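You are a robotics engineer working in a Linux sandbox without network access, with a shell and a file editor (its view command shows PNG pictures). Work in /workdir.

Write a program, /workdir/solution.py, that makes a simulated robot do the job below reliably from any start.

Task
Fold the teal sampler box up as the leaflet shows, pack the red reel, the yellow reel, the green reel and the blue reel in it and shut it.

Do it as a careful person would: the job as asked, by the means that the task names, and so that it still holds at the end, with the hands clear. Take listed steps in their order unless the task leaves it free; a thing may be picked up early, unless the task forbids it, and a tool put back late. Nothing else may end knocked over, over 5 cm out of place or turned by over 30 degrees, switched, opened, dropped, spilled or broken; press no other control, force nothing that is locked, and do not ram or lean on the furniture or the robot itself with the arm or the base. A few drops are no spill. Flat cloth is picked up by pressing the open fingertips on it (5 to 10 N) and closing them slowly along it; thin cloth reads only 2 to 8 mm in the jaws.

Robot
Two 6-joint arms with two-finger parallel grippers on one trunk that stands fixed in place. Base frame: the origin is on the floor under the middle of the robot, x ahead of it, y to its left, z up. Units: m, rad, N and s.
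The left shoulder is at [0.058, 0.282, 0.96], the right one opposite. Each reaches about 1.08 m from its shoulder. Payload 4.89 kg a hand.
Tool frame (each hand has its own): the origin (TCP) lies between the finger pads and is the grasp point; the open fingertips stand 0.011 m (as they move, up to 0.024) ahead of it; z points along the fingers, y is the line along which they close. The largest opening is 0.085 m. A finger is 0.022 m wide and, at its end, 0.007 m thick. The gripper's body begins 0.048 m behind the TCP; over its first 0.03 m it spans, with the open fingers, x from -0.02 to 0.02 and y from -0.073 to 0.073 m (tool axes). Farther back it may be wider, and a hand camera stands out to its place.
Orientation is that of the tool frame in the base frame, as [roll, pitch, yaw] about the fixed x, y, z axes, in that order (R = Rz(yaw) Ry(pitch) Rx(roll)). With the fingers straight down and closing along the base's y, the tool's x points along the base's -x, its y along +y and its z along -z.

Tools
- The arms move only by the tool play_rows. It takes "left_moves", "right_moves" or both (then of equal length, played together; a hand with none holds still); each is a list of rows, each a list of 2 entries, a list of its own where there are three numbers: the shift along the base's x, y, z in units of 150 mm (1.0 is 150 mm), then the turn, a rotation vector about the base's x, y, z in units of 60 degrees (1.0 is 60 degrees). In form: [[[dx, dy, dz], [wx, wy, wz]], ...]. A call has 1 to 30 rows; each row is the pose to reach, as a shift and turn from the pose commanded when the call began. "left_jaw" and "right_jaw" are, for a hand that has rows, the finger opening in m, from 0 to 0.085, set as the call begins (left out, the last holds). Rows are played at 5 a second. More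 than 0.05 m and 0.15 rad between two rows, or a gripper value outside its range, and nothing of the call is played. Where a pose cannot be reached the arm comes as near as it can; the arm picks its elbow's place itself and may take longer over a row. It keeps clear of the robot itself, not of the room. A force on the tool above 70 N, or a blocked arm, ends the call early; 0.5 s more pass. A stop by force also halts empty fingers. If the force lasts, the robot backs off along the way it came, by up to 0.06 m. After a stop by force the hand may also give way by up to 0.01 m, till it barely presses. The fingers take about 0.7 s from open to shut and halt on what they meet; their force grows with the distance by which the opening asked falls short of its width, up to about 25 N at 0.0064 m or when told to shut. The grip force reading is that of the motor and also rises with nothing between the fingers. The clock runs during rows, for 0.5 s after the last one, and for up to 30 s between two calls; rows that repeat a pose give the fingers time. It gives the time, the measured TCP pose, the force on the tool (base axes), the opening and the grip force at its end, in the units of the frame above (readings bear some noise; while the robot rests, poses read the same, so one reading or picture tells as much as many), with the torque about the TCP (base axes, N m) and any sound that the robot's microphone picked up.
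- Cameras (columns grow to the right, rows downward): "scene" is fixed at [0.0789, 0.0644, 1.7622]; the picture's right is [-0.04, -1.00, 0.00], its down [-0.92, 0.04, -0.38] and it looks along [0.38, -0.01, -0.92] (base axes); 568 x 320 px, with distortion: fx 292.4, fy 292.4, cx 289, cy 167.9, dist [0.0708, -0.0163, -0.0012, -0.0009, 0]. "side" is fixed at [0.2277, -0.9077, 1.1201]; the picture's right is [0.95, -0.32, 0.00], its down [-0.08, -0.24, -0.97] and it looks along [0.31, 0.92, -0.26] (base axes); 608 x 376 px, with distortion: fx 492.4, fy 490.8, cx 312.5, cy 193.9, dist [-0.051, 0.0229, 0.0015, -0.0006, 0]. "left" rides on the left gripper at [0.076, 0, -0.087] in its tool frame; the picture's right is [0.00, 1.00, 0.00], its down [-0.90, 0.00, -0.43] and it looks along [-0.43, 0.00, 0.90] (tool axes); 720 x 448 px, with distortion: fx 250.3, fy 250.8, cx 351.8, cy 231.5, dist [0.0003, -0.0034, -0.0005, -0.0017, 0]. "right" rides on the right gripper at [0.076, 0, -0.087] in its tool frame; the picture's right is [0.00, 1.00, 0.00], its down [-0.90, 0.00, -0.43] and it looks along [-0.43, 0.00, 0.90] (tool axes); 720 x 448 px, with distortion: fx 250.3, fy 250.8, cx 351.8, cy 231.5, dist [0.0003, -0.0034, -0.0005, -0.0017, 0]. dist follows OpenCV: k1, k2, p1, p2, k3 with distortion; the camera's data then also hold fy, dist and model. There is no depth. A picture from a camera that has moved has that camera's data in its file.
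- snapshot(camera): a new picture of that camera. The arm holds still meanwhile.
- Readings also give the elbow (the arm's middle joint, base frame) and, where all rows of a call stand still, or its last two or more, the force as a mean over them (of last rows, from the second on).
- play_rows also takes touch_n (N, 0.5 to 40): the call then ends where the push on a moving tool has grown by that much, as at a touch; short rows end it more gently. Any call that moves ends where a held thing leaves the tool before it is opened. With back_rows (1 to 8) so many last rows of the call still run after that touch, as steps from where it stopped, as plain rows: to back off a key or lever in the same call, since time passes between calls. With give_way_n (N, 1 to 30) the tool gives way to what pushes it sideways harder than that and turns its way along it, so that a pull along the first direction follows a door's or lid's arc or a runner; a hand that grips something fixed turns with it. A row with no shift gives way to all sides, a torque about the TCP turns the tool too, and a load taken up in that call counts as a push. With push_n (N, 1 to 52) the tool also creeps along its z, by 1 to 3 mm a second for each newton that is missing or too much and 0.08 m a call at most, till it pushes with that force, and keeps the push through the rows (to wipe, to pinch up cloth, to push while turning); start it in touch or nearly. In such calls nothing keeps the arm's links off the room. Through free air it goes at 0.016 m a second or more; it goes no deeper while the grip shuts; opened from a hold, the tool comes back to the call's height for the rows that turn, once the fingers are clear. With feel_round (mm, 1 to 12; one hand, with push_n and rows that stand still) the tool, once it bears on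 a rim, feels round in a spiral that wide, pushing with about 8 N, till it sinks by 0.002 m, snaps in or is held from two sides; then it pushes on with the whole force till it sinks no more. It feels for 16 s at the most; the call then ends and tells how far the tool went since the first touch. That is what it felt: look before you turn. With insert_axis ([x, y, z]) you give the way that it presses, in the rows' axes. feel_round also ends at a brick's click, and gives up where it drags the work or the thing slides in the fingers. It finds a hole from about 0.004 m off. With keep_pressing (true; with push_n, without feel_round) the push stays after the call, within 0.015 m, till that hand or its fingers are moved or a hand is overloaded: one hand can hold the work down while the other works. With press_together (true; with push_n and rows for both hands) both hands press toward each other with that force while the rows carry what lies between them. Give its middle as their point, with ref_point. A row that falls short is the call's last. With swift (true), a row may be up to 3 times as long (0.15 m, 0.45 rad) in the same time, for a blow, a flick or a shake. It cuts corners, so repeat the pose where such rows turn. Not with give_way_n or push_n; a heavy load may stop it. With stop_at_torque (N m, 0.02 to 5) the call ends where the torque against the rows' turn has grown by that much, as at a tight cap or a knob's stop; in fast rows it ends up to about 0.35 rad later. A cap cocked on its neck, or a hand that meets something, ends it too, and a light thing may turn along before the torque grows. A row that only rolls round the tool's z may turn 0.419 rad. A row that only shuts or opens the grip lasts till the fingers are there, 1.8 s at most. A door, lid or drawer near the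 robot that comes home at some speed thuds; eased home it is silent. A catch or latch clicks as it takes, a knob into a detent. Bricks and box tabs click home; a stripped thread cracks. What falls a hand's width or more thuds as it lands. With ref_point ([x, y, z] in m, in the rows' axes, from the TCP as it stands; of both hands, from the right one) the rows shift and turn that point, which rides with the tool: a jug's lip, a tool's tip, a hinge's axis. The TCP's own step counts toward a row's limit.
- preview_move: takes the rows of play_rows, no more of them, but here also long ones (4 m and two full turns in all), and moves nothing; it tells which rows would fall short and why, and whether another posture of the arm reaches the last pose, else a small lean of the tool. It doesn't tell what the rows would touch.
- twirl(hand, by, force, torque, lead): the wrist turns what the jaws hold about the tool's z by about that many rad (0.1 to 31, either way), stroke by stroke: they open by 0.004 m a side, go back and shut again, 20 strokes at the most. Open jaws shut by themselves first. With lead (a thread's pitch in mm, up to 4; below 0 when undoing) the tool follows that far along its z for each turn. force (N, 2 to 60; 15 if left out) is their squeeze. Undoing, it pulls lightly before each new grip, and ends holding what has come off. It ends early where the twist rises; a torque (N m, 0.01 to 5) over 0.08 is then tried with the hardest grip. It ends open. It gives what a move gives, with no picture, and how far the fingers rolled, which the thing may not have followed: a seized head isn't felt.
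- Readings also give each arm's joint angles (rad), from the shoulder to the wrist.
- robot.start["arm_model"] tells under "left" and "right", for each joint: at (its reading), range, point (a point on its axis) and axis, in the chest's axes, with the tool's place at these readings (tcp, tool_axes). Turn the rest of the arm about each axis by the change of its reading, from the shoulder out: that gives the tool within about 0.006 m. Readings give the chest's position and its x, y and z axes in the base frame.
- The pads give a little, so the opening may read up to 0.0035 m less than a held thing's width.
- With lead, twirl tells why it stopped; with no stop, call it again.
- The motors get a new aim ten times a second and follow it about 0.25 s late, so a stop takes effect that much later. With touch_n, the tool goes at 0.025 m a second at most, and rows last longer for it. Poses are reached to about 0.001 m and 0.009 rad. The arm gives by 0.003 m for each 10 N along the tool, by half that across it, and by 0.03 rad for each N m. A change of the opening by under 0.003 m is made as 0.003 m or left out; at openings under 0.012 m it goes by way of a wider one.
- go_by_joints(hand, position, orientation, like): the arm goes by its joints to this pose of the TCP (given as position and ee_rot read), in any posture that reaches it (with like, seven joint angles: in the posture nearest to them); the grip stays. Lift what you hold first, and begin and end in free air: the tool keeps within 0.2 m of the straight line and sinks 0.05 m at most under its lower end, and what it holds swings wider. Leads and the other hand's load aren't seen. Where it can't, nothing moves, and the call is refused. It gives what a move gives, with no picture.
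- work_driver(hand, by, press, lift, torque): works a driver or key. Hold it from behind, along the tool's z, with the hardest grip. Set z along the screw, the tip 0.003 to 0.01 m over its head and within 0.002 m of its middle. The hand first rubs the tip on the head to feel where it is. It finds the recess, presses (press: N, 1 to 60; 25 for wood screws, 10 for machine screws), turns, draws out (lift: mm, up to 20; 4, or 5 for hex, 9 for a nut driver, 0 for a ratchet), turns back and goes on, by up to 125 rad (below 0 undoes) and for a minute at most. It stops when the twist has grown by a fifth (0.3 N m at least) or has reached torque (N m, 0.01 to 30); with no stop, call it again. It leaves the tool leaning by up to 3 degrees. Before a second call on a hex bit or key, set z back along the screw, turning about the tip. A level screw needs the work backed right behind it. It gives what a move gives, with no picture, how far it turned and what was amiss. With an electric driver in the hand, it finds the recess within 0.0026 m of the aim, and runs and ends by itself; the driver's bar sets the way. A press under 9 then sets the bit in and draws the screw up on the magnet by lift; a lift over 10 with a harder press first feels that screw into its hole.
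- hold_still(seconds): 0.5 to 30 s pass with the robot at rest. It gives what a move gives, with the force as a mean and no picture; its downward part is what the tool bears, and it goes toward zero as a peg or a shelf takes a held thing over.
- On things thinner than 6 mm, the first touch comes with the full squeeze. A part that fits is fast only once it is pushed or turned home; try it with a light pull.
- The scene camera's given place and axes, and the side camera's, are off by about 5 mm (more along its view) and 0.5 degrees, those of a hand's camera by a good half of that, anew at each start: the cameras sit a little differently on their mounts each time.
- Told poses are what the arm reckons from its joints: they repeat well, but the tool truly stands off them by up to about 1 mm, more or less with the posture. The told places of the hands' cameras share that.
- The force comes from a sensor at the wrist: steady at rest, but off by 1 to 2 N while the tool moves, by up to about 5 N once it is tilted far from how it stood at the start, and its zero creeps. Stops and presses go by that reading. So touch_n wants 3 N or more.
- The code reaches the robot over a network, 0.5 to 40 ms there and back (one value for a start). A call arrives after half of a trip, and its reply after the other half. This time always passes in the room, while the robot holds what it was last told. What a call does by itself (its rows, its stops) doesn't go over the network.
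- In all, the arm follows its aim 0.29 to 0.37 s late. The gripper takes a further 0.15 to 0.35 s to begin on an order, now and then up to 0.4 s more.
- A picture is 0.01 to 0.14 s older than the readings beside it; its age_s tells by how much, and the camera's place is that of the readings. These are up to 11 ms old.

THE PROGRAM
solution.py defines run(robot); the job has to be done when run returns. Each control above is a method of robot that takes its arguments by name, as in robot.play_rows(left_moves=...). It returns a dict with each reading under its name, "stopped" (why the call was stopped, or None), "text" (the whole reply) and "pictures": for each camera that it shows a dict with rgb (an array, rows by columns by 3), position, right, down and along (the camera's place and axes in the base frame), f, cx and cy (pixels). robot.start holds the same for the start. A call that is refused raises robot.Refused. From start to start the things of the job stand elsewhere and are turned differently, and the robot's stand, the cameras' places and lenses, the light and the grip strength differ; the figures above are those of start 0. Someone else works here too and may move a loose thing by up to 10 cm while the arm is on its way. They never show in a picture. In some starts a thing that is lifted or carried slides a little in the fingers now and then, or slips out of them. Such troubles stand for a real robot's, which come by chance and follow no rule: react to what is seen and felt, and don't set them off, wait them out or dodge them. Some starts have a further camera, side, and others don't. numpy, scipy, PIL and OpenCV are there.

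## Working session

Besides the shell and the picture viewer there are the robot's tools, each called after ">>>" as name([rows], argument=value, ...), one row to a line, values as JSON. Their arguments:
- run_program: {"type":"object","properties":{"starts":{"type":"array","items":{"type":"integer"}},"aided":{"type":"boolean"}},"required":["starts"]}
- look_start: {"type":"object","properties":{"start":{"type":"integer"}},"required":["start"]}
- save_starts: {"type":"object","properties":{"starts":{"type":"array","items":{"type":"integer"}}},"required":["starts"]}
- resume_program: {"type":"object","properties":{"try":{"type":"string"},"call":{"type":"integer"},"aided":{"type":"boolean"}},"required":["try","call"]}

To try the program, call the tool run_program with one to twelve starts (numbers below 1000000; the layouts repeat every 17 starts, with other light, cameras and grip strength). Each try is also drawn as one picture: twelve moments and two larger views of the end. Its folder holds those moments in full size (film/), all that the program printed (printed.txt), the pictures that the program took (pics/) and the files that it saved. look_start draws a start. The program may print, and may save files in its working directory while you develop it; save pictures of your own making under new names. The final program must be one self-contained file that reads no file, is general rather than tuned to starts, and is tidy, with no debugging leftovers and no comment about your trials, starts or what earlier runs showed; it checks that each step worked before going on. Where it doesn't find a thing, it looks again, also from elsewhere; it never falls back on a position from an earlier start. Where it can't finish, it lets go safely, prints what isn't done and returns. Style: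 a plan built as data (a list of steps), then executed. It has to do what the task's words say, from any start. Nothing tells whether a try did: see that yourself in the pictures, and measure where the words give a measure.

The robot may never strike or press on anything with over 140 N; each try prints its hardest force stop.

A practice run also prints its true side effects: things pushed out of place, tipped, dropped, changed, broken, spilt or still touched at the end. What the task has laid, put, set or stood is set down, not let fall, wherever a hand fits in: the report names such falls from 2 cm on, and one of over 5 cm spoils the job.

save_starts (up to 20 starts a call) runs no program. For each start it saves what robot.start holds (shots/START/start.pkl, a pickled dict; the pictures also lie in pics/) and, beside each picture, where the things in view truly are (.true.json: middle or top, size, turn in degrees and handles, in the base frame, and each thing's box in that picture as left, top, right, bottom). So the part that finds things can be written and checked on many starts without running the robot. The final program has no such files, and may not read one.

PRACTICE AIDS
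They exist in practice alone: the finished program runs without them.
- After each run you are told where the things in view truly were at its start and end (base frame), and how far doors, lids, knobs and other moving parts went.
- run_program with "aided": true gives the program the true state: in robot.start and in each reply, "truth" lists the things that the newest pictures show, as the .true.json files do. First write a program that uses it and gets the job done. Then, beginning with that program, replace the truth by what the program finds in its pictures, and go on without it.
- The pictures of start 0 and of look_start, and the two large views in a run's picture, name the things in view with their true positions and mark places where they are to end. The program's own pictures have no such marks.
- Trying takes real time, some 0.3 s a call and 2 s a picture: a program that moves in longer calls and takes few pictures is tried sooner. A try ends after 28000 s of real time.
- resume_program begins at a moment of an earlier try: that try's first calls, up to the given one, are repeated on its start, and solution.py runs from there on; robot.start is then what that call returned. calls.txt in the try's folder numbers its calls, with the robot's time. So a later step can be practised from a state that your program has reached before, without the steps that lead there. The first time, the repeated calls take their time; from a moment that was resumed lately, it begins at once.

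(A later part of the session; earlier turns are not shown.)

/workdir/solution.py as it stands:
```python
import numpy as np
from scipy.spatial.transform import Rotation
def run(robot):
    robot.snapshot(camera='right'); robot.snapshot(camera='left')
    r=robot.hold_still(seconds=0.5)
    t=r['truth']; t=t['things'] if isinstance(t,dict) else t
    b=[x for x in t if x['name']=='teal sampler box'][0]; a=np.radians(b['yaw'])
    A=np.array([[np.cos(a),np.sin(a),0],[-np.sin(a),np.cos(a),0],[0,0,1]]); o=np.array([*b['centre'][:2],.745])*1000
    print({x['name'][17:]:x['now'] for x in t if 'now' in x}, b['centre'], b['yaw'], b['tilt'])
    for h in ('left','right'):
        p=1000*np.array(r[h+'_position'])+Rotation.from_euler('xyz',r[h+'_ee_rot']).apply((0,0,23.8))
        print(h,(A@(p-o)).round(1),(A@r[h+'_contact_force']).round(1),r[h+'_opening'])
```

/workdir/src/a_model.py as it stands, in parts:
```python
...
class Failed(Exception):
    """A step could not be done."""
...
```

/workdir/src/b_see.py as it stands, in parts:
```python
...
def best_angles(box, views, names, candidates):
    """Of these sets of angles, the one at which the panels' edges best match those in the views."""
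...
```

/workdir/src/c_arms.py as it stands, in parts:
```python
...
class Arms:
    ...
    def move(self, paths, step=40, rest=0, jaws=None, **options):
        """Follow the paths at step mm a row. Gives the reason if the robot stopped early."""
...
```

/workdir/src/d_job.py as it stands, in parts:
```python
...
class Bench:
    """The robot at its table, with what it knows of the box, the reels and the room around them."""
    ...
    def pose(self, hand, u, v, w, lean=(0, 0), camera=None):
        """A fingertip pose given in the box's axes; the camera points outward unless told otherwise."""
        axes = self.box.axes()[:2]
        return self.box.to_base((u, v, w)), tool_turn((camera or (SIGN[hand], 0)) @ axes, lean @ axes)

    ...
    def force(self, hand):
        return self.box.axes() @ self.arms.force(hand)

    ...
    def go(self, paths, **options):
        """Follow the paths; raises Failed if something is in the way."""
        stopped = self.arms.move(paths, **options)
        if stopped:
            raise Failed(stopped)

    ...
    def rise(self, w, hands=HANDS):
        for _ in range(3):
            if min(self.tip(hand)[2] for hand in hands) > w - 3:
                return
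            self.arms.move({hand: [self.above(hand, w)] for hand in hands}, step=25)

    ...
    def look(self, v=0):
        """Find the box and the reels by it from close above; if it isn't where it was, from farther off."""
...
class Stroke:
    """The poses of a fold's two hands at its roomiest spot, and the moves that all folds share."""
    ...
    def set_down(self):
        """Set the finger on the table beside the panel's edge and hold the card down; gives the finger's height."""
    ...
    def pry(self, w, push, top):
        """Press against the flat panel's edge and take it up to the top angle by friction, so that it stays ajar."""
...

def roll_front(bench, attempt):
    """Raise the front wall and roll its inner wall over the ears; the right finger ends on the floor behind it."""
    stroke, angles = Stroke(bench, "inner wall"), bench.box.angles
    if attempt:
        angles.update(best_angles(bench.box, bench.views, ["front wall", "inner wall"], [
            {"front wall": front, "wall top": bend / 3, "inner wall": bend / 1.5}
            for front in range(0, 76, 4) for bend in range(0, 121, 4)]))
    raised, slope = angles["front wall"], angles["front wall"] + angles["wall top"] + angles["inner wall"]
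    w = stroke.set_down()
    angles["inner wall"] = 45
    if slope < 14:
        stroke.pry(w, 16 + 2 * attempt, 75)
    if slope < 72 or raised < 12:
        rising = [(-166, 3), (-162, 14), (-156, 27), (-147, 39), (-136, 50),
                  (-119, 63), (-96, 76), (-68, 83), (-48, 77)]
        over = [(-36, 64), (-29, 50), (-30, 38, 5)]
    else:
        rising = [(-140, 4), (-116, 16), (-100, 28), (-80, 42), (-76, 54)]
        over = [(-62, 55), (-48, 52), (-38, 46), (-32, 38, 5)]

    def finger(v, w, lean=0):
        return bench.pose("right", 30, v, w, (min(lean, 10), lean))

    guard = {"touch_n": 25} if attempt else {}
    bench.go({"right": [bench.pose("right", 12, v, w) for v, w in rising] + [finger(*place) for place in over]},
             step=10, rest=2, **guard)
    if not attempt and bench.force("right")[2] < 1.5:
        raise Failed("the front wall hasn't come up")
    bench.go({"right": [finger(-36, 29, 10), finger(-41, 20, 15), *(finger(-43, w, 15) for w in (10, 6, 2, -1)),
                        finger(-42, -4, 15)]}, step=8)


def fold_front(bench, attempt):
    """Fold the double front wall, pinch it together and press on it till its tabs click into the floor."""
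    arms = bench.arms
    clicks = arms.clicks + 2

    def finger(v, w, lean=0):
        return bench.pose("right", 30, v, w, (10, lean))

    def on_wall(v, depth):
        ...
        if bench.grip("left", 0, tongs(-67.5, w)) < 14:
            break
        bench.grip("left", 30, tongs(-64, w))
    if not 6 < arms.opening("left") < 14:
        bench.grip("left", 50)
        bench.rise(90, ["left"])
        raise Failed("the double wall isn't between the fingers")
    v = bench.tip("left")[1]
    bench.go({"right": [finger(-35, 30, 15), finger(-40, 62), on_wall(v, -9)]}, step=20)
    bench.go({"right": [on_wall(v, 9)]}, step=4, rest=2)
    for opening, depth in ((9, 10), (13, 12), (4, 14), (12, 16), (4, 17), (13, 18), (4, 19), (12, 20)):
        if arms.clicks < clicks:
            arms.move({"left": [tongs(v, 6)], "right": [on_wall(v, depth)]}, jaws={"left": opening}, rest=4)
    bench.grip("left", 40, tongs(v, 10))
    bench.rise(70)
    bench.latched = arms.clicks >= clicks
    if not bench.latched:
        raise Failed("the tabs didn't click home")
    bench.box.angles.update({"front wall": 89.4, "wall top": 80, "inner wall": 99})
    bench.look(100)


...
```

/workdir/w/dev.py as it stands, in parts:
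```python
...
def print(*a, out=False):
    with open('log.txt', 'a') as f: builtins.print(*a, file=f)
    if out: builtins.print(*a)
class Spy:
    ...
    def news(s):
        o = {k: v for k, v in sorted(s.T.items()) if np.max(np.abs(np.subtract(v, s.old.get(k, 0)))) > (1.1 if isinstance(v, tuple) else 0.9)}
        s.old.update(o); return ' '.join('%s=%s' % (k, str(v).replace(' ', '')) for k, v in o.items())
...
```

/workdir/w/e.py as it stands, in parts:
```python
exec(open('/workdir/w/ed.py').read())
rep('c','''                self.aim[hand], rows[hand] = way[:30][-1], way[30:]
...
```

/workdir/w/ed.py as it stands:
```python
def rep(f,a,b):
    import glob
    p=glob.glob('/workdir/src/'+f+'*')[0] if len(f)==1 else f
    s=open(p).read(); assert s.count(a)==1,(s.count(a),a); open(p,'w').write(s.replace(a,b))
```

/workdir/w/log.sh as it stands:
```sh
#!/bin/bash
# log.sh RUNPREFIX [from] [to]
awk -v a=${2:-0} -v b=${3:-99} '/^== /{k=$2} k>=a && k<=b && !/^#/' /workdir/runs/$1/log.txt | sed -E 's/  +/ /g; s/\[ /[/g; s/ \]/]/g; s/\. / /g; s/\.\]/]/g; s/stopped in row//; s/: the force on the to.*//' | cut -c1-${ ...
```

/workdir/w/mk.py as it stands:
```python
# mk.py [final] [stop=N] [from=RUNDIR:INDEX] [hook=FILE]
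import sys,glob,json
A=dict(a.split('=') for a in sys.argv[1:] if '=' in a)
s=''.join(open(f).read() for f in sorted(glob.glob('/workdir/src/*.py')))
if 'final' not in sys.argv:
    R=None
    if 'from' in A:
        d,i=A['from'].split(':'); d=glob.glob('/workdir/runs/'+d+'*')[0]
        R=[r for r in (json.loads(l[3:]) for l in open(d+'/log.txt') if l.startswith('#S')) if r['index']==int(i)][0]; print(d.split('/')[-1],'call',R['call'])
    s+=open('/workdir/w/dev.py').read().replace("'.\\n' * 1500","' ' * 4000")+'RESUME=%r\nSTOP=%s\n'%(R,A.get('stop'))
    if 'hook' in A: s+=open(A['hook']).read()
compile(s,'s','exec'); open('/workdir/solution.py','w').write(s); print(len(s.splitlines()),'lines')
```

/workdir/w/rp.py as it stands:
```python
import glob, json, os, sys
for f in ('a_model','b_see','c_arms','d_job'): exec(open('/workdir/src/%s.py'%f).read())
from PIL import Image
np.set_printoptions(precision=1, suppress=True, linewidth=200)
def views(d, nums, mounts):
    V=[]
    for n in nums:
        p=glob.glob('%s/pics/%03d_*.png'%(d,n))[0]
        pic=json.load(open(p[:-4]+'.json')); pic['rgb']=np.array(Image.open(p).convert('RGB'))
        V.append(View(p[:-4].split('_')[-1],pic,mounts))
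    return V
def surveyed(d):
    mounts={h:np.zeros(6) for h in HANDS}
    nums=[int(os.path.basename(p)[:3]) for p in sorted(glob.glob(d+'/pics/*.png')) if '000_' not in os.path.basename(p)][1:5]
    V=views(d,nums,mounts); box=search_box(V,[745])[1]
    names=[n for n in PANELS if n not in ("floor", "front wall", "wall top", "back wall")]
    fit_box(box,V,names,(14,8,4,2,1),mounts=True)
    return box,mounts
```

>>> resume_program(try="044_start1008", call=84, aided=true)

```text
start 1008: the program ran to its end; ended at 177 s after 3 calls; force stops 0; side effects: sampler roll is still touched; sampler inner is still touched; picture: runs/047_start1008/film.png
truly, at the start (base frame, m): teal sampler box middle [0.406, -0.078, 0.746], turned -97.0 degrees; red reel middle [0.332, 0.13, 0.761], turned -52.0 degrees; teal sampler box inside top [0.407, -0.078, 0.748], turned -97.0 degrees; yellow reel middle [0.618, 0.081, 0.761], turned 95.0 degrees; green reel middle [0.422, 0.13, 0.761], turned -91.0 degrees; blue reel middle [0.55, 0.154, 0.761], turned -68.0 degrees; teal sampler box lid middle [0.587, -0.1, 0.746], turned to 0.0 degrees (shut 90.0, open 0.0); teal sampler box back wall middle [0.499, -0.09, 0.746], turned to -0.0 degrees (shut 90.0, open 0.0); teal sampler box right lid wing middle [0.579, -0.194, 0.746], turned to 0.0 degrees (shut 90.0, open 0.0); teal sampler box right back ear middle [0.486, -0.193, 0.746], turned to 0.0 degrees (shut 90.0, open 0.0); teal sampler box left lid wing middle [0.602, -0.008, 0.746], turned to 0.0 degrees (shut 90.0, open 0.0); teal sampler box lid flap middle [0.671, -0.111, 0.746], turned to 0.0 degrees (shut 90.0, open 0.0); teal sampler box left back ear middle [0.511, 0.014, 0.746],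 turned to 0.0 degrees (shut 90.0, open 0.0); show tray leaflet middle [0.804, 0.475, 0.884], turned -90.0 degrees; corner post middle [0.57, 0.385, 0.768], turned -90.0 degrees; corner post middle [0.57, 0.435, 0.768], turned -90.0 degrees
truly, at the end (base frame, m): teal sampler box middle [0.406, -0.078, 0.746], turned -95.0 degrees; red reel middle [0.332, 0.13, 0.761], turned -52.0 degrees; teal sampler box inside top [0.408, -0.078, 0.748], turned -95.0 degrees; yellow reel middle [0.618, 0.081, 0.761], turned 95.0 degrees; green reel middle [0.422, 0.13, 0.761], turned -91.0 degrees; blue reel middle [0.55, 0.154, 0.761], turned -68.0 degrees; teal sampler box left front ear middle [0.343, -0.018, 0.77], turned to 89.6 degrees (shut 90.0, open 0.0); teal sampler box inner wall middle [0.342, -0.072, 0.771], turned to 107.7 degrees (shut 90.0, open 0.0); teal sampler box front wall middle [0.335, -0.071, 0.769], turned to 89.8 degrees (shut 90.0, open 0.0); teal sampler box wall top middle [0.338, -0.072, 0.793], turned to 70.5 degrees (shut 90.0, open 0.0); teal sampler box right front ear middle [0.334, -0.125, 0.77], turned to 89.6 degrees (shut 90.0, open 0.0); teal sampler box left side middle [0.414, 0.004, 0.769], turned to 88.3 degrees (shut 90.0, open 0.0); teal sampler box right side middle [0.399, -0.159, 0.769], turned to 88.3 degrees (shut 90.0, open 0.0); teal sampler box left back ear middle [0.481, -0.027, 0.77], turned to 85.9 degrees (shut 90.0, open 0.0); teal sampler box right back ear middle [0.471, -0.14, 0.77], turned to 86.6 degrees (shut 90.0, open 0.0); teal sampler box back wall middle [0.5, -0.086, 0.746], turned to -0.0 degrees (shut 90.0, open 0.0)
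truly, parts that move: teal sampler box lid turns from 90 (shut) to 0 (open) degrees: 0 at the start, 0 to 0 on the way, 0 at the end; teal sampler box back wall turns from 90 (shut) to 0 (open) degrees: -0 at the start, -0.7 to -0 on the way, -0 at the end; teal sampler box right lid wing turns from 90 (shut) to 0 (open) degrees: 0 at the start, 0 to 0 on the way, 0 at the end; teal sampler box right back ear turns from 90 (shut) to 0 (open) degrees: 0 at the start, 0 to 86.6 on the way, 86.6 at the end; teal sampler box left lid wing turns from 90 (shut) to 0 (open) degrees: 0 at the start, 0 to 0 on the way, 0 at the end; teal sampler box lid flap turns from 90 (shut) to 0 (open) degrees: 0 at the start, 0 to 0 on the way, 0 at the end; teal sampler box left back ear turns from 90 (shut) to 0 (open) degrees: 0 at the start, 0 to 85.9 on the way, 85.9 at the end; teal sampler box left front ear turns from 90 (shut) to 0 (open) degrees: 90 at the start, 89.6 to 90 on the way, 89.6 at the end
{'left front ear': 89.6, 'inner wall': 107.7, 'front wall': 89.8, 'wall top': 70.5, 'right front ear': 89.6, 'left side': 88.3, 'right side': 88.3, 'left back ear': 85.9, 'right back ear': 86.6, 'back wall': -0.0} [0.406, -0.078, 0.746] -95.0 0
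left [-36.3 -68.    6.9] [0.3 0.2 0. ] 0.0125
right [ 28.4 -65.1  50.6] [ 5.8 -1.1 43.3] 0.0
```

```bash
cd /workdir && cat > w/x1.py <<'E'

def run(robot):
    robot = Spy(robot, 0); robot.snapshot(camera='right'); robot.snapshot(camera='left')
    robot.start = robot.hold_still(seconds=0.5)
    b = bench = Bench(robot); T = robot.T['box']; b.box = Box(T[0], T[1], T[3] + 90, 745); arms = b.arms
    arms.jaw = {'left': 0, 'right': 0}
    def finger(v, w, lean=0): return bench.pose("right", 30, v, w, (10, lean))
    def on_wall(v, depth): return finger(v + 2.5 - 0.12 * max(depth, 0) * bench.box.facing, 51 - depth)
    def tongs(v, w): return bench.pose("left", -35, v, w, (-12, 0))
    v = bench.tip("left")[1]; robot.news()
    arms.move({"right": [on_wall(v, 9)]}, step=4, rest=2)
    for opening, depth in SEQ:
        arms.move({"left": [tongs(v, 6)], "right": [on_wall(v, depth)]}, jaws={"left": opening}, rest=4)
        print(opening, depth, 'o%.1f' % arms.opening('left'), 'g%.0f' % arms.reading['left_grip_force'], b.tip('right'), b.force('right'), b.force('left'), robot.T['fw'], robot.T['wt'], robot.T['iw'], arms.clicks, out=True)
E
cat > w/x1s.py <<'E'
SEQ=((5,10),(0,10),(6.5,10),(0,10),(7.5,10),(0,10),(9,10),(0,3),(0,10),(7,10),(13,12))
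E
cat w/x1.py w/x1s.py > w/h5.py; python3 w/mk.py hook=w/h5.py
```

```text
1406 lines
```

>>> resume_program(try="044_start1008", call=79, aided=true)

```text
start 1008: the program ran to its end; ended at 189 s after 15 calls; force stops 0; side effects: sampler roll is still touched; picture: runs/048_start1008/film.png
truly, at the start (base frame, m): teal sampler box middle [0.406, -0.078, 0.746], turned -97.0 degrees; red reel middle [0.332, 0.13, 0.761], turned -52.0 degrees; teal sampler box inside top [0.407, -0.078, 0.748], turned -97.0 degrees; yellow reel middle [0.618, 0.081, 0.761], turned 95.0 degrees; green reel middle [0.422, 0.13, 0.761], turned -91.0 degrees; blue reel middle [0.55, 0.154, 0.761], turned -68.0 degrees; teal sampler box lid middle [0.587, -0.1, 0.746], turned to 0.0 degrees (shut 90.0, open 0.0); teal sampler box back wall middle [0.499, -0.09, 0.746], turned to -0.0 degrees (shut 90.0, open 0.0); teal sampler box right lid wing middle [0.579, -0.194, 0.746], turned to 0.0 degrees (shut 90.0, open 0.0); teal sampler box right back ear middle [0.486, -0.193, 0.746], turned to 0.0 degrees (shut 90.0, open 0.0); teal sampler box left lid wing middle [0.602, -0.008, 0.746], turned to 0.0 degrees (shut 90.0, open 0.0); teal sampler box lid flap middle [0.671, -0.111, 0.746], turned to 0.0 degrees (shut 90.0, open 0.0); teal sampler box left back ear middle [0.511, 0.014, 0.746], turned to 0.0 degrees (shut 90.0, open 0.0); show tray leaflet middle [0.804, 0.475, 0.884], turned -90.0 degrees; corner post middle [0.57, 0.385, 0.768], turned -90.0 degrees; corner post middle [0.57, 0.435, 0.768], turned -90.0 degrees
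truly, at the end (base frame, m): teal sampler box middle [0.408, -0.079, 0.747], turned -96.0 degrees; red reel middle [0.332, 0.13, 0.761], turned -52.0 degrees; teal sampler box inside top [0.409, -0.079, 0.748], turned -96.0 degrees; yellow reel middle [0.618, 0.081, 0.761], turned 95.0 degrees; green reel middle [0.422, 0.13, 0.761], turned -91.0 degrees; blue reel middle [0.55, 0.154, 0.761], turned -68.0 degrees; teal sampler box left front ear middle [0.346, -0.019, 0.769], turned to 90.0 degrees (shut 90.0, open 0.0); teal sampler box inner wall middle [0.343, -0.072, 0.77], turned to 95.6 degrees (shut 90.0, open 0.0); teal sampler box front wall middle [0.337, -0.071, 0.769], turned to 90.5 degrees (shut 90.0, open 0.0); teal sampler box wall top middle [0.34, -0.072, 0.792], turned to 84.9 degrees (shut 90.0, open 0.0); teal sampler box right front ear middle [0.334, -0.125, 0.769], turned to 90.0 degrees (shut 90.0, open 0.0); teal sampler box left side middle [0.416, 0.002, 0.769], turned to 89.0 degrees (shut 90.0, open 0.0); teal sampler box right side middle [0.399, -0.16, 0.769], turned to 89.0 degrees (shut 90.0, open 0.0); teal sampler box left back ear middle [0.483, -0.03, 0.77], turned to 85.9 degrees (shut 90.0, open 0.0); teal sampler box right back ear middle [0.471, -0.143, 0.77], turned to 86.6 degrees (shut 90.0, open 0.0); teal sampler box back wall middle [0.501, -0.089, 0.747], turned to -0.3 degrees (shut 90.0, open 0.0)
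truly, parts that move: teal sampler box lid turns from 90 (shut) to 0 (open) degrees: 0 at the start, 0 to 0 on the way, 0 at the end; teal sampler box back wall turns from 90 (shut) to 0 (open) degrees: -0 at the start, -0.6 to 0.3 on the way, -0.3 at the end; teal sampler box right lid wing turns from 90 (shut) to 0 (open) degrees: 0 at the start, 0 to 0 on the way, -0 at the end; teal sampler box right back ear turns from 90 (shut) to 0 (open) degrees: 0 at the start, -50.3 to 167.2 on the way, 86.6 at the end; teal sampler box left lid wing turns from 90 (shut) to 0 (open) degrees: 0 at the start, 0 to 0 on the way, -0 at the end; teal sampler box lid flap turns from 90 (shut) to 0 (open) degrees: 0 at the start, 0 to 0 on the way, 0 at the end; teal sampler box left back ear turns from 90 (shut) to 0 (open) degrees: 0 at the start, -52.3 to 166.1 on the way, 85.9 at the end; teal sampler box left side turns from 90 (shut) to 0 (open) degrees: 0 at the start, 0 to 152.7 on the way, 89 at the end
5 10 o9.1 g10 [ 29.7 -65.5  51. ] [ 1.6 -2.7 27.7] [-1.2  2.5  0.6] 90.4 71.6 108.5 0
0 10 o9.1 g22 [ 29.7 -65.5  50.9] [ 1.7 -2.3 27.2] [-2.2 -0.5  0.3] 90.3 72.7 107.5 0
6.5 10 o9.1 g6 [ 29.7 -64.9  50.2] [ 1.7 -1.2 25. ] [-3.2  0.7  0.2] 90.4 79.7 100.7 2
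0 10 o9.1 g23 [ 29.6 -65.1  50.2] [ 1.5 -1.5 25.1] [0.5 0.9 0.4] 90.3 80.0 100.5 2
7.5 10 o9.1 g4 [ 29.6 -64.9  50.2] [ 1.5 -1.2 25. ] [0.6 0.7 0.2] 90.4 80.0 100.4 2
0 10 o9.1 g23 [ 29.6 -65.1  50.2] [ 1.4 -1.5 25. ] [0.4 1.1 0.1] 90.3 80.4 100.1 2
9 10 o9.5 g1 [ 29.6 -64.8  50. ] [ 1.6 -0.7 24.4] [ 0.8 -0.  -0.7] 90.5 81.8 98.6 2
0 3 o9.1 g21 [ 29.5 -65.4  50.4] [1.4 0.2 6.8] [ 0.3 -0.8  0.2] 89.8 82.0 98.6 2
0 10 o9.1 g22 [ 29.5 -65.3  50.1] [ 2.5 -0.6 24. ] [ 0.2  0.1 -0. ] 90.0 82.0 98.6 2
7 10 o9.1 g6 [ 29.4 -65.3  50. ] [ 1.7 -0.3 24.1] [ 0.3  0.2 -0.3] 90.0 82.0 98.5 2
13 12 o12.9 g0 [ 29.5 -64.8  49.5] [ 2.3 -0.2 29. ] [ 0.3 -0.5 -0.4] 90.5 84.9 95.7 2
```

```bash
cd /workdir && python3 - <<'E'
exec(open('/workdir/w/ed.py').read())
rep('d', '''    for opening, depth in ((9, 10), (13, 12), (4, 14), (12, 16), (4, 17), (13, 18), (4, 19), (12, 20)):
        if arms.clicks < clicks:
            arms.move({"left": [tongs(v, 6)], "right": [on_wall(v, depth)]}, jaws={"left": opening}, rest=4)
''', '''    # A hard pinch brings the tabs over their slots; only a light one lets the inner wall slide down.
    for opening, depth in ((7, 11), (0, 8), (6, 14), (0, 8), (8.5, 15), (0, 8), (5, 18), (12, 18)):
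        if arms.clicks < clicks:
            press(v, opening, depth)
    press(v, 12, 17)
''')
rep('d', '''    roll_front(bench, attempt)
    bench.rise(70, ["left"])
''', '''    def press(v, opening, depth):
        arms.move({"left": [tongs(v, 6)], "right": [on_wall(v, depth)]}, jaws={"left": opening}, step=4, rest=4)

    roll_front(bench, attempt)
    bench.rise(70, ["left"])
''')
E
cat > w/h6.py <<'E'

_run = run
def run(robot):
    global RESUME, STOP
    RESUME = dict(index=6, call=91, pose=[426, -85, -13], table=745, angles={**dict.fromkeys(PANELS, 0.0), 'inner wall': 45, **{h + n: 87 for h in HANDS for n in (' side', ' front ear', ' back ear')}},
                  mounts=MOUNTS, borders=[([0, -1], 200), ([-1, 0], -210), ([1, 0], 720)], reels={}, packed={}, latched=False, jaw={'left': 40, 'right': 0})
    STOP = 7
    PLAN[6] = Step('retry', lambda b, a: (b.look(-30), fold_front(b, a + 1))[1], (), 1)
    _run(robot)
E
python3 - <<'E' >> w/h6.py
exec(open('/workdir/w/rp.py').read())
b,m=surveyed('runs/044_start1008'); print('MOUNTS =',{h:x.tolist() for h,x in m.items()})
E
python3 w/mk.py hook=w/h6.py
```

```text
1406 lines
```

>>> resume_program(try="044_start1008", call=91, aided=true)

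```text
start 1008: the program ran to its end; ended at 230 s after 23 calls; force stops 0; side effects: none; picture: runs/049_start1008/film.png
truly, at the start (base frame, m): teal sampler box middle [0.406, -0.078, 0.746], turned -97.0 degrees; red reel middle [0.332, 0.13, 0.761], turned -52.0 degrees; teal sampler box inside top [0.407, -0.078, 0.748], turned -97.0 degrees; yellow reel middle [0.618, 0.081, 0.761], turned 95.0 degrees; green reel middle [0.422, 0.13, 0.761], turned -91.0 degrees; blue reel middle [0.55, 0.154, 0.761], turned -68.0 degrees; teal sampler box lid middle [0.587, -0.1, 0.746], turned to 0.0 degrees (shut 90.0, open 0.0); teal sampler box back wall middle [0.499, -0.09, 0.746], turned to -0.0 degrees (shut 90.0, open 0.0); teal sampler box right lid wing middle [0.579, -0.194, 0.746], turned to 0.0 degrees (shut 90.0, open 0.0); teal sampler box right back ear middle [0.486, -0.193, 0.746], turned to 0.0 degrees (shut 90.0, open 0.0); teal sampler box left lid wing middle [0.602, -0.008, 0.746], turned to 0.0 degrees (shut 90.0, open 0.0); teal sampler box lid flap middle [0.671, -0.111, 0.746], turned to 0.0 degrees (shut 90.0, open 0.0); teal sampler box left back ear middle [0.511, 0.014, 0.746], turned to 0.0 degrees (shut 90.0, open 0.0); show tray leaflet middle [0.804, 0.475, 0.884], turned -90.0 degrees; corner post middle [0.57, 0.385, 0.768], turned -90.0 degrees; corner post middle [0.57, 0.435, 0.768], turned -90.0 degrees
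truly, at the end (base frame, m): teal sampler box middle [0.42, -0.082, 0.746], turned -100.0 degrees; red reel middle [0.332, 0.13, 0.761], turned -52.0 degrees; teal sampler box inside top [0.422, -0.082, 0.748], turned -100.0 degrees; yellow reel middle [0.618, 0.081, 0.761], turned 95.0 degrees; green reel middle [0.422, 0.13, 0.761], turned -91.0 degrees; blue reel middle [0.55, 0.154, 0.761], turned -68.0 degrees; teal sampler box inner wall middle [0.337, -0.067, 0.794], turned to 70.5 degrees (shut 90.0, open 0.0); teal sampler box wall top middle [0.317, -0.064, 0.781], turned to 41.6 degrees (shut 90.0, open 0.0); teal sampler box left front ear middle [0.36, -0.017, 0.769], turned to 85.7 degrees (shut 90.0, open 0.0); teal sampler box right front ear middle [0.341, -0.123, 0.77], turned to 85.5 degrees (shut 90.0, open 0.0); teal sampler box front wall middle [0.333, -0.067, 0.762], turned to 43.9 degrees (shut 90.0, open 0.0); teal sampler box right side middle [0.406, -0.163, 0.769], turned to 88.9 degrees (shut 90.0, open 0.0); teal sampler box left side middle [0.434, -0.001, 0.769], turned to 89.1 degrees (shut 90.0, open 0.0); teal sampler box right back ear middle [0.479, -0.15, 0.769], turned to 86.4 degrees (shut 90.0, open 0.0); teal sampler box left back ear middle [0.499, -0.038, 0.769], turned to 85.7 degrees (shut 90.0, open 0.0); teal sampler box back wall middle [0.513, -0.098, 0.746], turned to 0.0 degrees (shut 90.0, open 0.0)
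truly, parts that move: teal sampler box lid turns from 90 (shut) to 0 (open) degrees: 0 at the start, 0 to 0 on the way, 0 at the end; teal sampler box back wall turns from 90 (shut) to 0 (open) degrees: -0 at the start, -0.7 to 0.3 on the way, 0 at the end; teal sampler box right lid wing turns from 90 (shut) to 0 (open) degrees: 0 at the start, 0 to 0 on the way, 0 at the end; teal sampler box right back ear turns from 90 (shut) to 0 (open) degrees: 0 at the start, 0 to 86.6 on the way, 86.4 at the end; teal sampler box left lid wing turns from 90 (shut) to 0 (open) degrees: 0 at the start, 0 to 0 on the way, 0 at the end; teal sampler box lid flap turns from 90 (shut) to 0 (open) degrees: 0 at the start, 0 to 0 on the way, 0 at the end; teal sampler box left back ear turns from 90 (shut) to 0 (open) degrees: 0 at the start, 0 to 85.9 on the way, 85.7 at the end; teal sampler box left front ear turns from 90 (shut) to 0 (open) degrees: 90 at the start, 85.5 to 90.2 on the way, 85.7 at the end
FAILED 6 retry 230.2
```

```bash
cd /workdir && W=200 bash w/log.sh 049_start1008 6 6 | sed -E 's/[RYGB]=\([^)]*\) //g'
```

```text
== 6 retry call 92 t 187.9
 93 hover:640 l[-85.1 -29.8 125.9] F[-0.8 0.2 0.2] r[84.7 -30.5 124.9] F[0.1 -0.1 0] box=(412,-77,746,-95,0) fw=52.0 iw=70.6 lbe=
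 fit 95 1 44 [426 -85 -13] 745.0 true at [-4.6 -15.4] -8.0
 96 hover:640 l[-83.3 10.8 215.1] F[0.4 0.2 0.1] r[82.7 48.6 215.1] F[-0.4 0.6 0.1] 
 search 0.78 [409.1 -81.9 -4] 745.0
 fit 98 128 105 [412.3 -78.3 -4.3] 745.0 true at [-1.2 -0.4] 0.7
 reels 6 ry 
 angle {'front wall': 56, 'wall top': 34.666666666666664, 'inner wall': 69.33333333333333}
 99 set_down:836 r[12.3 -177.2 40.2] F[-0.3 -0.2 -0.1] l[-41.7 24.5 40.7] F[0.2 -0.1 -0.3] 
 100 touch:621 r[11.7 -176.4 0.2] F[-0.3 -0.4 0.1] l[-41.8 24.7 11.4] F[0.4 -0.6 0.3]  14 (right hand): the force on the t 
 101 hold_down:600 l[-41.5 23.4 6] F[-1.4 -2 35.3] 
 102 roll_front:959 r[30.5 -32.1 38.3] F[-0.2 -0.5 0.1] 
 103 roll_front:963 r[30.4 -42.9 4.6] F[0.7 -7.7 26.6] fw=49.6 iw=79.0 wt=42.2 
 104 rise:632 l[-41.3 23.1 70.4] F[0.9 -0.8 -0.4] 
 105 fold_front:986 l[-34.3 -63.3 9.4] F[2.6 -4.2 6] o60.4 box=(419,-81,746,-99,0) iw=66.6 lfe=90.2 ls=90.8 rfe=90.3 rs=90.8 wt=57.0 
 106 grip:625 l[-34.5 -67.4 7.5] F[0.3 -1.3 5.1] o55.5 fw=45.3 iw=69.3 lfe=87.3 rfe=87.3 wt=55.2 
 107 grip:625 l[-34.5 -65.8 8.5] F[1.7 -4.8 5.2] o55.1 fw=47.0 iw=70.3 wt=53.6  3 (left hand): the held thing left 
 108 grip:625 l[-34.4 -66.1 6.4] F[2.2 -1 6.7] o55.5 
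 109 grip:625 l[-34.9 -64.8 6.9] F[1.8 -3.8 5.8] o55.9  3 (left hand): the held thing left 
 110 grip:625 l[-34.5 -66 4.3] F[0.3 -0.9 6] o56.2 fw=44.9 iw=71.4 
 111 grip:625 l[-34.4 -64 4.5] F[1.2 -3.9 6.3] o57.8 
 112 grip:625 l[-34.5 -63.5 5.1] F[-2.3 -2.5 8.1] o63.8 fw=42.7 iw=72.9 wt=52.3 
 113 rise:632 l[-34 -63.4 89] F[0.3 -0.5 -0.3] o51.3 fw=43.9 iw=70.5 lfe=85.7 ls=89.1 rfe=85.5 rs=88.9 wt=41.6 
retry: the double wall isn't between the fingers
 114 rise:632 l[-33.5 -62.8 99.6] F[0.2 -0.4 -0.7] o50.5 r[30.6 -39.9 100.9] F[-0.5 0.1 -0.5] 
FAILED 6 retry 230.2
```

```bash
cd /workdir && python3 - <<'E'
exec(open('/workdir/w/ed.py').read())
s=open('src/d_job.py').read()
a=s.index('def roll_front'); b=s.index('def fold_front')
s=s[:a]+'''def roll_front(bench, attempt):
    """Raise the front wall with the right finger, which then keeps it up; gives that finger's way out.

    Fresh creases are stiff: rolling the inner wall over the ears takes the front wall along.
    Once they have been folded, the front wall itself is pushed up and held by its top.
    """
    def finger(v, w, lean=0):
        return bench.pose("right", 30, v, w, (min(lean, 10), lean))

    stroke, angles = Stroke(bench, "inner wall"), bench.box.angles
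    if attempt:
        angles.update(best_angles(bench.box, bench.views, ["front wall", "inner wall"], [
            {"front wall": front, "wall top": bend / 3, "inner wall": bend / 1.5}
            for front in range(0, 76, 4) for bend in range(0, 121, 4)]))
    raised, bent = angles["front wall"], angles["wall top"] + angles["inner wall"]
    w = stroke.set_down()
    if raised > 20 and bent > 70:
        upward = [(-140, 4), (-116, 16), (-100, 28), (-80, 42), (-79, 51), (-70, 50), (-69, 47)]
        bench.go({"right": [finger(*place) for place in upward]}, step=8)
        return []
    angles["inner wall"] = 45
    if raised + bent < 14:
        stroke.pry(w, 16 + 2 * attempt, 75)
    rising = [(-166, 3), (-162, 14), (-156, 27), (-147, 39), (-136, 50), (-119, 63), (-96, 76), (-68, 83), (-48, 77)]
    over = [finger(-36, 64), finger(-29, 50), finger(-30, 38, 5)]
    bench.go({"right": [bench.pose("right", 12, v, w) for v, w in rising] + over}, step=10, rest=2)
    if bench.force("right")[2] < 1.5:
        raise Failed("the front wall hasn't come up")
    bench.go({"right": [finger(-36, 29, 10), finger(-41, 20, 15), *(finger(-43, w, 15) for w in (10, 6, 2, -1)),
                        finger(-42, -4, 15)]}, step=8)
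    return [finger(-35, 30, 15), finger(-40, 62, 5)]


'''+s[b:]
open('src/d_job.py','w').write(s)
rep('d','''    roll_front(bench, attempt)
''','''    way_out = roll_front(bench, attempt)
''')
rep('d','''[finger(-35, 30, 15), finger(-40, 62), on_wall(v, -9)]''','''[*way_out, on_wall(v, -9)]''')
rep('d','''    def finger(v, w, lean=0):
        return bench.pose("right", 30, v, w, (10, lean))

    def on_wall(v, depth):
        return finger(v + 2.5 - 0.12 * max(depth, 0) * bench.box.facing, 51 - depth)
''','''    def on_wall(v, depth):
        return bench.pose("right", 30, v + 2.5 - 0.12 * max(depth, 0) * bench.box.facing, 51 - depth, (10, 0))
''')
E
python3 w/mk.py hook=w/h6.py; grep -h "roll_front" runs/04[135]_start*/log.txt | sed -E 's/  +/ /g; s/\[ /[/g' | awk 'NR%2==1' | cut -c1-110 | sed -E 's/.*F\[/F[/; s/[lr][sfb]e?=[0-9.]* //g' | tr '\n' ';'
```

```text
1404 lines
F[-0.2 -0. 3.4] fw=90.6 iw=100.5 wt=15;F[-0.4 0.3 3.5] fw=90.6 iw=102.6 wt=12;F[-0.4 -0.1 3.7] fw=90.6 iw=101.4 wt=1;F[0.2 -0.5 3.3] fw=90.6 iw=94.0 wt=18.;F[-0.2 -0.6 3.7] fw=90.6 iw=101.9 wt=1;F[-0.1 -0.1 2.9] fw=90.6 iw=96.3 wt=15;F[-0. -0.3 0.6] ;F[0.3 0.3 24.9] iw=124.3 wt=33.4 ;F[0.4 7.7 25.7] fw=89.1 iw=112.0 wt=42.6;F[-1.2 7. 26.2] fw=89.3 iw=114.0 wt=43.;F[0.4 -0.2 26.2] iw=124.5 wt=33.7 ;F[2.6 0.5 26.3] iw=119.6 wt=37.7 ;F[1.5 2.9 24.9] iw=117.3 wt=40.6 ;F[-0.5 0.3 26.6] iw=122.0 wt=39.3 ;F[1.1 3.9 21.3] fw=88.6 iw=61.8 wt=96.6;F[0.3 -0.8 27.2] iw=122.2 wt=36.6 ;F[1.6 0.1 23.6] iw=124.5 wt=34.7 ;F[1.1 -0.2 26.9] iw=123.4 wt=39.1 ;F[-1.6 5.3 21.1] fw=89.5 iw=116.1 wt=41.6 ;F[0.7 4.1 21.3] iw=119.3 wt=38.1 ;F[0.9 3.9 22.9] fw=89.5 iw=115.7 wt=41.;F[1. -1.5 25. ] iw=124.2 wt=33.8 ;F[-1.6 -2.7 24.2] iw=124.7 wt=33.5 ;F[0.1 -1.7 26.8] iw=123.4 wt=37.6 ;F[2.9 -1.3 23.7] iw=124.2 wt=34.6 ;F[0.5 3.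 24.1] iw=117.4 wt=39.6 ;
```

>>> resume_program(try="044_start1008", call=91, aided=true)

```text
start 1008: the program ran to its end; ended at 234 s after 27 calls; force stops 0; side effects: none; picture: runs/050_start1008/film.png
truly, at the start (base frame, m): teal sampler box middle [0.406, -0.078, 0.746], turned -97.0 degrees; red reel middle [0.332, 0.13, 0.761], turned -52.0 degrees; teal sampler box inside top [0.407, -0.078, 0.748], turned -97.0 degrees; yellow reel middle [0.618, 0.081, 0.761], turned 95.0 degrees; green reel middle [0.422, 0.13, 0.761], turned -91.0 degrees; blue reel middle [0.55, 0.154, 0.761], turned -68.0 degrees; teal sampler box lid middle [0.587, -0.1, 0.746], turned to 0.0 degrees (shut 90.0, open 0.0); teal sampler box back wall middle [0.499, -0.09, 0.746], turned to -0.0 degrees (shut 90.0, open 0.0); teal sampler box right lid wing middle [0.579, -0.194, 0.746], turned to 0.0 degrees (shut 90.0, open 0.0); teal sampler box right back ear middle [0.486, -0.193, 0.746], turned to 0.0 degrees (shut 90.0, open 0.0); teal sampler box left lid wing middle [0.602, -0.008, 0.746], turned to 0.0 degrees (shut 90.0, open 0.0); teal sampler box lid flap middle [0.671, -0.111, 0.746], turned to 0.0 degrees (shut 90.0, open 0.0); teal sampler box left back ear middle [0.511, 0.014, 0.746], turned to 0.0 degrees (shut 90.0, open 0.0); show tray leaflet middle [0.804, 0.475, 0.884], turned -90.0 degrees; corner post middle [0.57, 0.385, 0.768], turned -90.0 degrees; corner post middle [0.57, 0.435, 0.768], turned -90.0 degrees
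truly, at the end (base frame, m): teal sampler box middle [0.41, -0.081, 0.747], turned -98.0 degrees; red reel middle [0.332, 0.13, 0.761], turned -52.0 degrees; teal sampler box inside top [0.412, -0.082, 0.748], turned -98.0 degrees; yellow reel middle [0.618, 0.081, 0.761], turned 95.0 degrees; green reel middle [0.422, 0.13, 0.761], turned -91.0 degrees; blue reel middle [0.55, 0.154, 0.761], turned -68.0 degrees; teal sampler box right back ear middle [0.472, -0.147, 0.769], turned to 86.1 degrees (shut 90.0, open 0.0); teal sampler box left back ear middle [0.488, -0.036, 0.769], turned to 85.5 degrees (shut 90.0, open 0.0); teal sampler box left side middle [0.422, -0.001, 0.769], turned to 89.7 degrees (shut 90.0, open 0.0); teal sampler box right side middle [0.399, -0.162, 0.769], turned to 89.7 degrees (shut 90.0, open 0.0); teal sampler box back wall middle [0.504, -0.095, 0.747], turned to -0.3 degrees (shut 90.0, open 0.0); teal sampler box right lid wing middle [0.582, -0.2, 0.747], turned to 0.2 degrees (shut 90.0, open 0.0); teal sampler box left lid wing middle [0.608, -0.014, 0.747], turned to 0.0 degrees (shut 90.0, open 0.0); teal sampler box lid middle [0.592, -0.107, 0.746], turned to 0.2 degrees (shut 90.0, open 0.0); teal sampler box wall top middle [0.342, -0.072, 0.791], turned to 91.0 degrees (shut 90.0, open 0.0); teal sampler box right front ear middle [0.335, -0.124, 0.769], turned to 89.6 degrees (shut 90.0, open 0.0)
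truly, parts that move: teal sampler box lid turns from 90 (shut) to 0 (open) degrees: 0 at the start, 0 to 0.2 on the way, 0.2 at the end; teal sampler box back wall turns from 90 (shut) to 0 (open) degrees: -0 at the start, -1.2 to 0.8 on the way, -0.3 at the end; teal sampler box right lid wing turns from 90 (shut) to 0 (open) degrees: 0 at the start, 0 to 0.2 on the way, 0.2 at the end; teal sampler box right back ear turns from 90 (shut) to 0 (open) degrees: 0 at the start, 0 to 86.5 on the way, 86.1 at the end; teal sampler box left lid wing turns from 90 (shut) to 0 (open) degrees: 0 at the start, 0 to 0 on the way, 0 at the end; teal sampler box lid flap turns from 90 (shut) to 0 (open) degrees: 0 at the start, 0 to 0 on the way, 0 at the end; teal sampler box left back ear turns from 90 (shut) to 0 (open) degrees: 0 at the start, 0 to 85.8 on the way, 85.5 at the end; teal sampler box inner wall turns from 90 (shut) to 0 (open) degrees: 70.6 at the start, 70.4 to 119.4 on the way, 88.1 at the end
DONE 234.1
```

```bash
cd /workdir && W=200 bash w/log.sh 050_start1008 6 6 | sed -E 's/[RYGB]=\([^)]*\) //g' | tail -n +9
```

```text
 99 set_down:836 r[12.4 -177.1 40.1] F[-0.2 -0 0.4] l[-41.7 24.6 40.4] F[0.3 -0.5 0.5] 
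 100 touch:621 r[11.8 -175.8 0.2] F[-0.2 -0.3 0] l[-41.6 24.9 11.6] F[0.6 -0.4 0.4]  14 (right hand): the force on the t 
 101 hold_down:600 l[-41.8 23.4 6] F[-1.7 -1.5 35.4] 
 102 roll_front:953 r[30.4 -72.3 49.2] F[1 -10 7.8] fw=90.7 lfe=91.8 rfe=91.8 wt=55.2 
 103 rise:632 l[-42 23.3 69.5] F[0.7 -0.4 -0.2] box=(415,-77,746,-94,0) lfe=90.6 rfe=90.7 wt=54.3 
 104 fold_front:984 l[-34.4 -57.5 12.8] F[-0.3 19.2 10.6] o42.2 box=(420,-75,746,-93,0) fw=87.1 iw=97.0 lfe=89.4 ls=89.8 rfe=89.4 rs=89.8 wt=52.7 NEAR11
 105 grip:625 l[-35 -61.9 12.1] F[-1.1 25.5 9.2] o10.6 fw=90.6 iw=119.4 wt=60.0 NEAR18
 106 fold_front:994 r[30.3 -59.3 60.6] F[-0.8 -0.3 -0.2] box=(414,-77,747,-94,1) 
 107 fold_front:995 r[30.1 -58.9 46.4] F[1.3 4.6 10.5] box=(412,-78,748,-95,1) bw=-1.1 iw=117.8 wt=61.8 
 108 press:980 l[-35.2 -65.1 7.9] F[-0.7 -8.7 6.5] o9.9 r[30.2 -58 45.6] F[2.2 6.8 14.4] box=(414,-80,748,-97,1) iw=109.5 wt=70.6 
 109 press:980 l[-35.1 -65.1 8.1] F[-1.6 -7.3 6.3] o9.9 r[30.3 -57.8 45.7] F[1.5 7.5 7.3] 
 110 press:980 l[-35.2 -65.2 7.5] F[-1.9 -10.4 6] o10.3 r[30 -58.1 45] F[1.2 7.2 19.4] iw=103.4 wt=77.0 
 111 press:980 l[-35.1 -64.8 7.8] F[-1.9 -9.1 6.7] o9.9 r[30.1 -58.1 45.2] F[1.4 7.7 4.7] 
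 112 press:980 l[-35.1 -63.7 5.6] F[0.4 -5.3 1] o10.6 r[29.7 -58.4 44] F[0.8 4.5 21.6] box=(414,-82,747,-98,1) fw=89.5 iw=96.4 wt=84.2 heard: click, click 
 113 press:980 l[-35.2 -64 5.5] F[-0.1 -1.4 -0.3] o10.6 r[29.7 -58.8 43.9] F[1.7 4.5 25.8] 
 114 grip:625 l[-34.8 -62.3 9.8] F[0.3 -0.3 -0.2] o40.3 iw=88.1 wt=92.4 
 115 rise:632 l[-35 -62.3 69.9] F[0.1 -0.4 -0.4] o40.3 r[29.9 -60.3 69.7] F[0 -0.3 -0.5] box=(410,-81,747,-98,0) wt=91.0 
 116 hover:640 l[-85.3 100 124.6] F[-0.3 0.3 -0.1] r[85.2 99.7 125.4] F[0.1 -0 -0.1] 
 fit 118 118 162 [411.2 -82 -7.9] 745.0 true at [-0.8 -1.3] 0.1
 reels 5 ryg 
DONE 234.1
```

```bash
cd /workdir && wc -l src/*.py && ls w bak
```

```text
d_job.py written. python3 w/mk.py [final] [stop=N] [from=RUNPREFIX:STEPINDEX] [hook=file] builds solution.py (dev hooks w/dev.py log to printed.txt; '#S' state lines, '#A' angle data)
Table: right edge y=-.30+D, front x=.21+D (layout 14 D=(0,-5)).
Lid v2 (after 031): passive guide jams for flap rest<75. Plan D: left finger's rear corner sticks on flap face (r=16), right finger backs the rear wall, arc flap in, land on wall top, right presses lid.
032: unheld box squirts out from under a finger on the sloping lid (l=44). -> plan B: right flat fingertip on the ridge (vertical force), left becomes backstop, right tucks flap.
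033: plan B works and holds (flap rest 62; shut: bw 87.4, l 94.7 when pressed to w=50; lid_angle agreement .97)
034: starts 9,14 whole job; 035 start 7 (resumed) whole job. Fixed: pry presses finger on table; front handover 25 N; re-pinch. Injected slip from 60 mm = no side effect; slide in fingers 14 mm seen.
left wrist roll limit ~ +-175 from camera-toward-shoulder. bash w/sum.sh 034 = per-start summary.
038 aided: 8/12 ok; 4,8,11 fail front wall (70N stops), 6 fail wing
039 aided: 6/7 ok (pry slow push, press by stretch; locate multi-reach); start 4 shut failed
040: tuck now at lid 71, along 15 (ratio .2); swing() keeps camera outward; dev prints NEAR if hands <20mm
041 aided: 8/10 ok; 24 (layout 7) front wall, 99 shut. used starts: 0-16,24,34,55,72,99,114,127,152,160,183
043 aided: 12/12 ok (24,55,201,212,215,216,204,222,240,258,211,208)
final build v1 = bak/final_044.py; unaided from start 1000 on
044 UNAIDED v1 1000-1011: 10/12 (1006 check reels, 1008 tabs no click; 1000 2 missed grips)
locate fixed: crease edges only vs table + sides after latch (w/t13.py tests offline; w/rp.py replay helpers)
  207 src/a_model.py
  250 src/b_see.py
  119 src/c_arms.py
  734 src/d_job.py
 1310 total
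bak:
final_044.py
src_043

w:
a.png
b.png
c.png
cam.py
cols.pkl
dev.py
e.py
e1.py
e10.py
e11.py
e12.py
e13.py
e14.py
e2.py
e20.py
e3.py
e4.py
e5.py
e6.py
e7.py
e8.py
e9.py
ed.py
fits.pkl
fits.py
h1.py
h2.py
h3.py
h4.py
h5.py
h6.py
l2.sh
lay.py
lib0.py
lib1.py
lib2.py
lint.py
log.sh
m1.png
m2.png
mk.py
mont.py
probe.py
rect.py
rp.py
show.py
sum.sh
t1.py
t10.py
t11.py
t12.py
t13.py
t2.py
t3.py
t4.py
t5.py
t6.py
t7.py
t8.py
t9.py
util.py
x1.py
x1s.py
```

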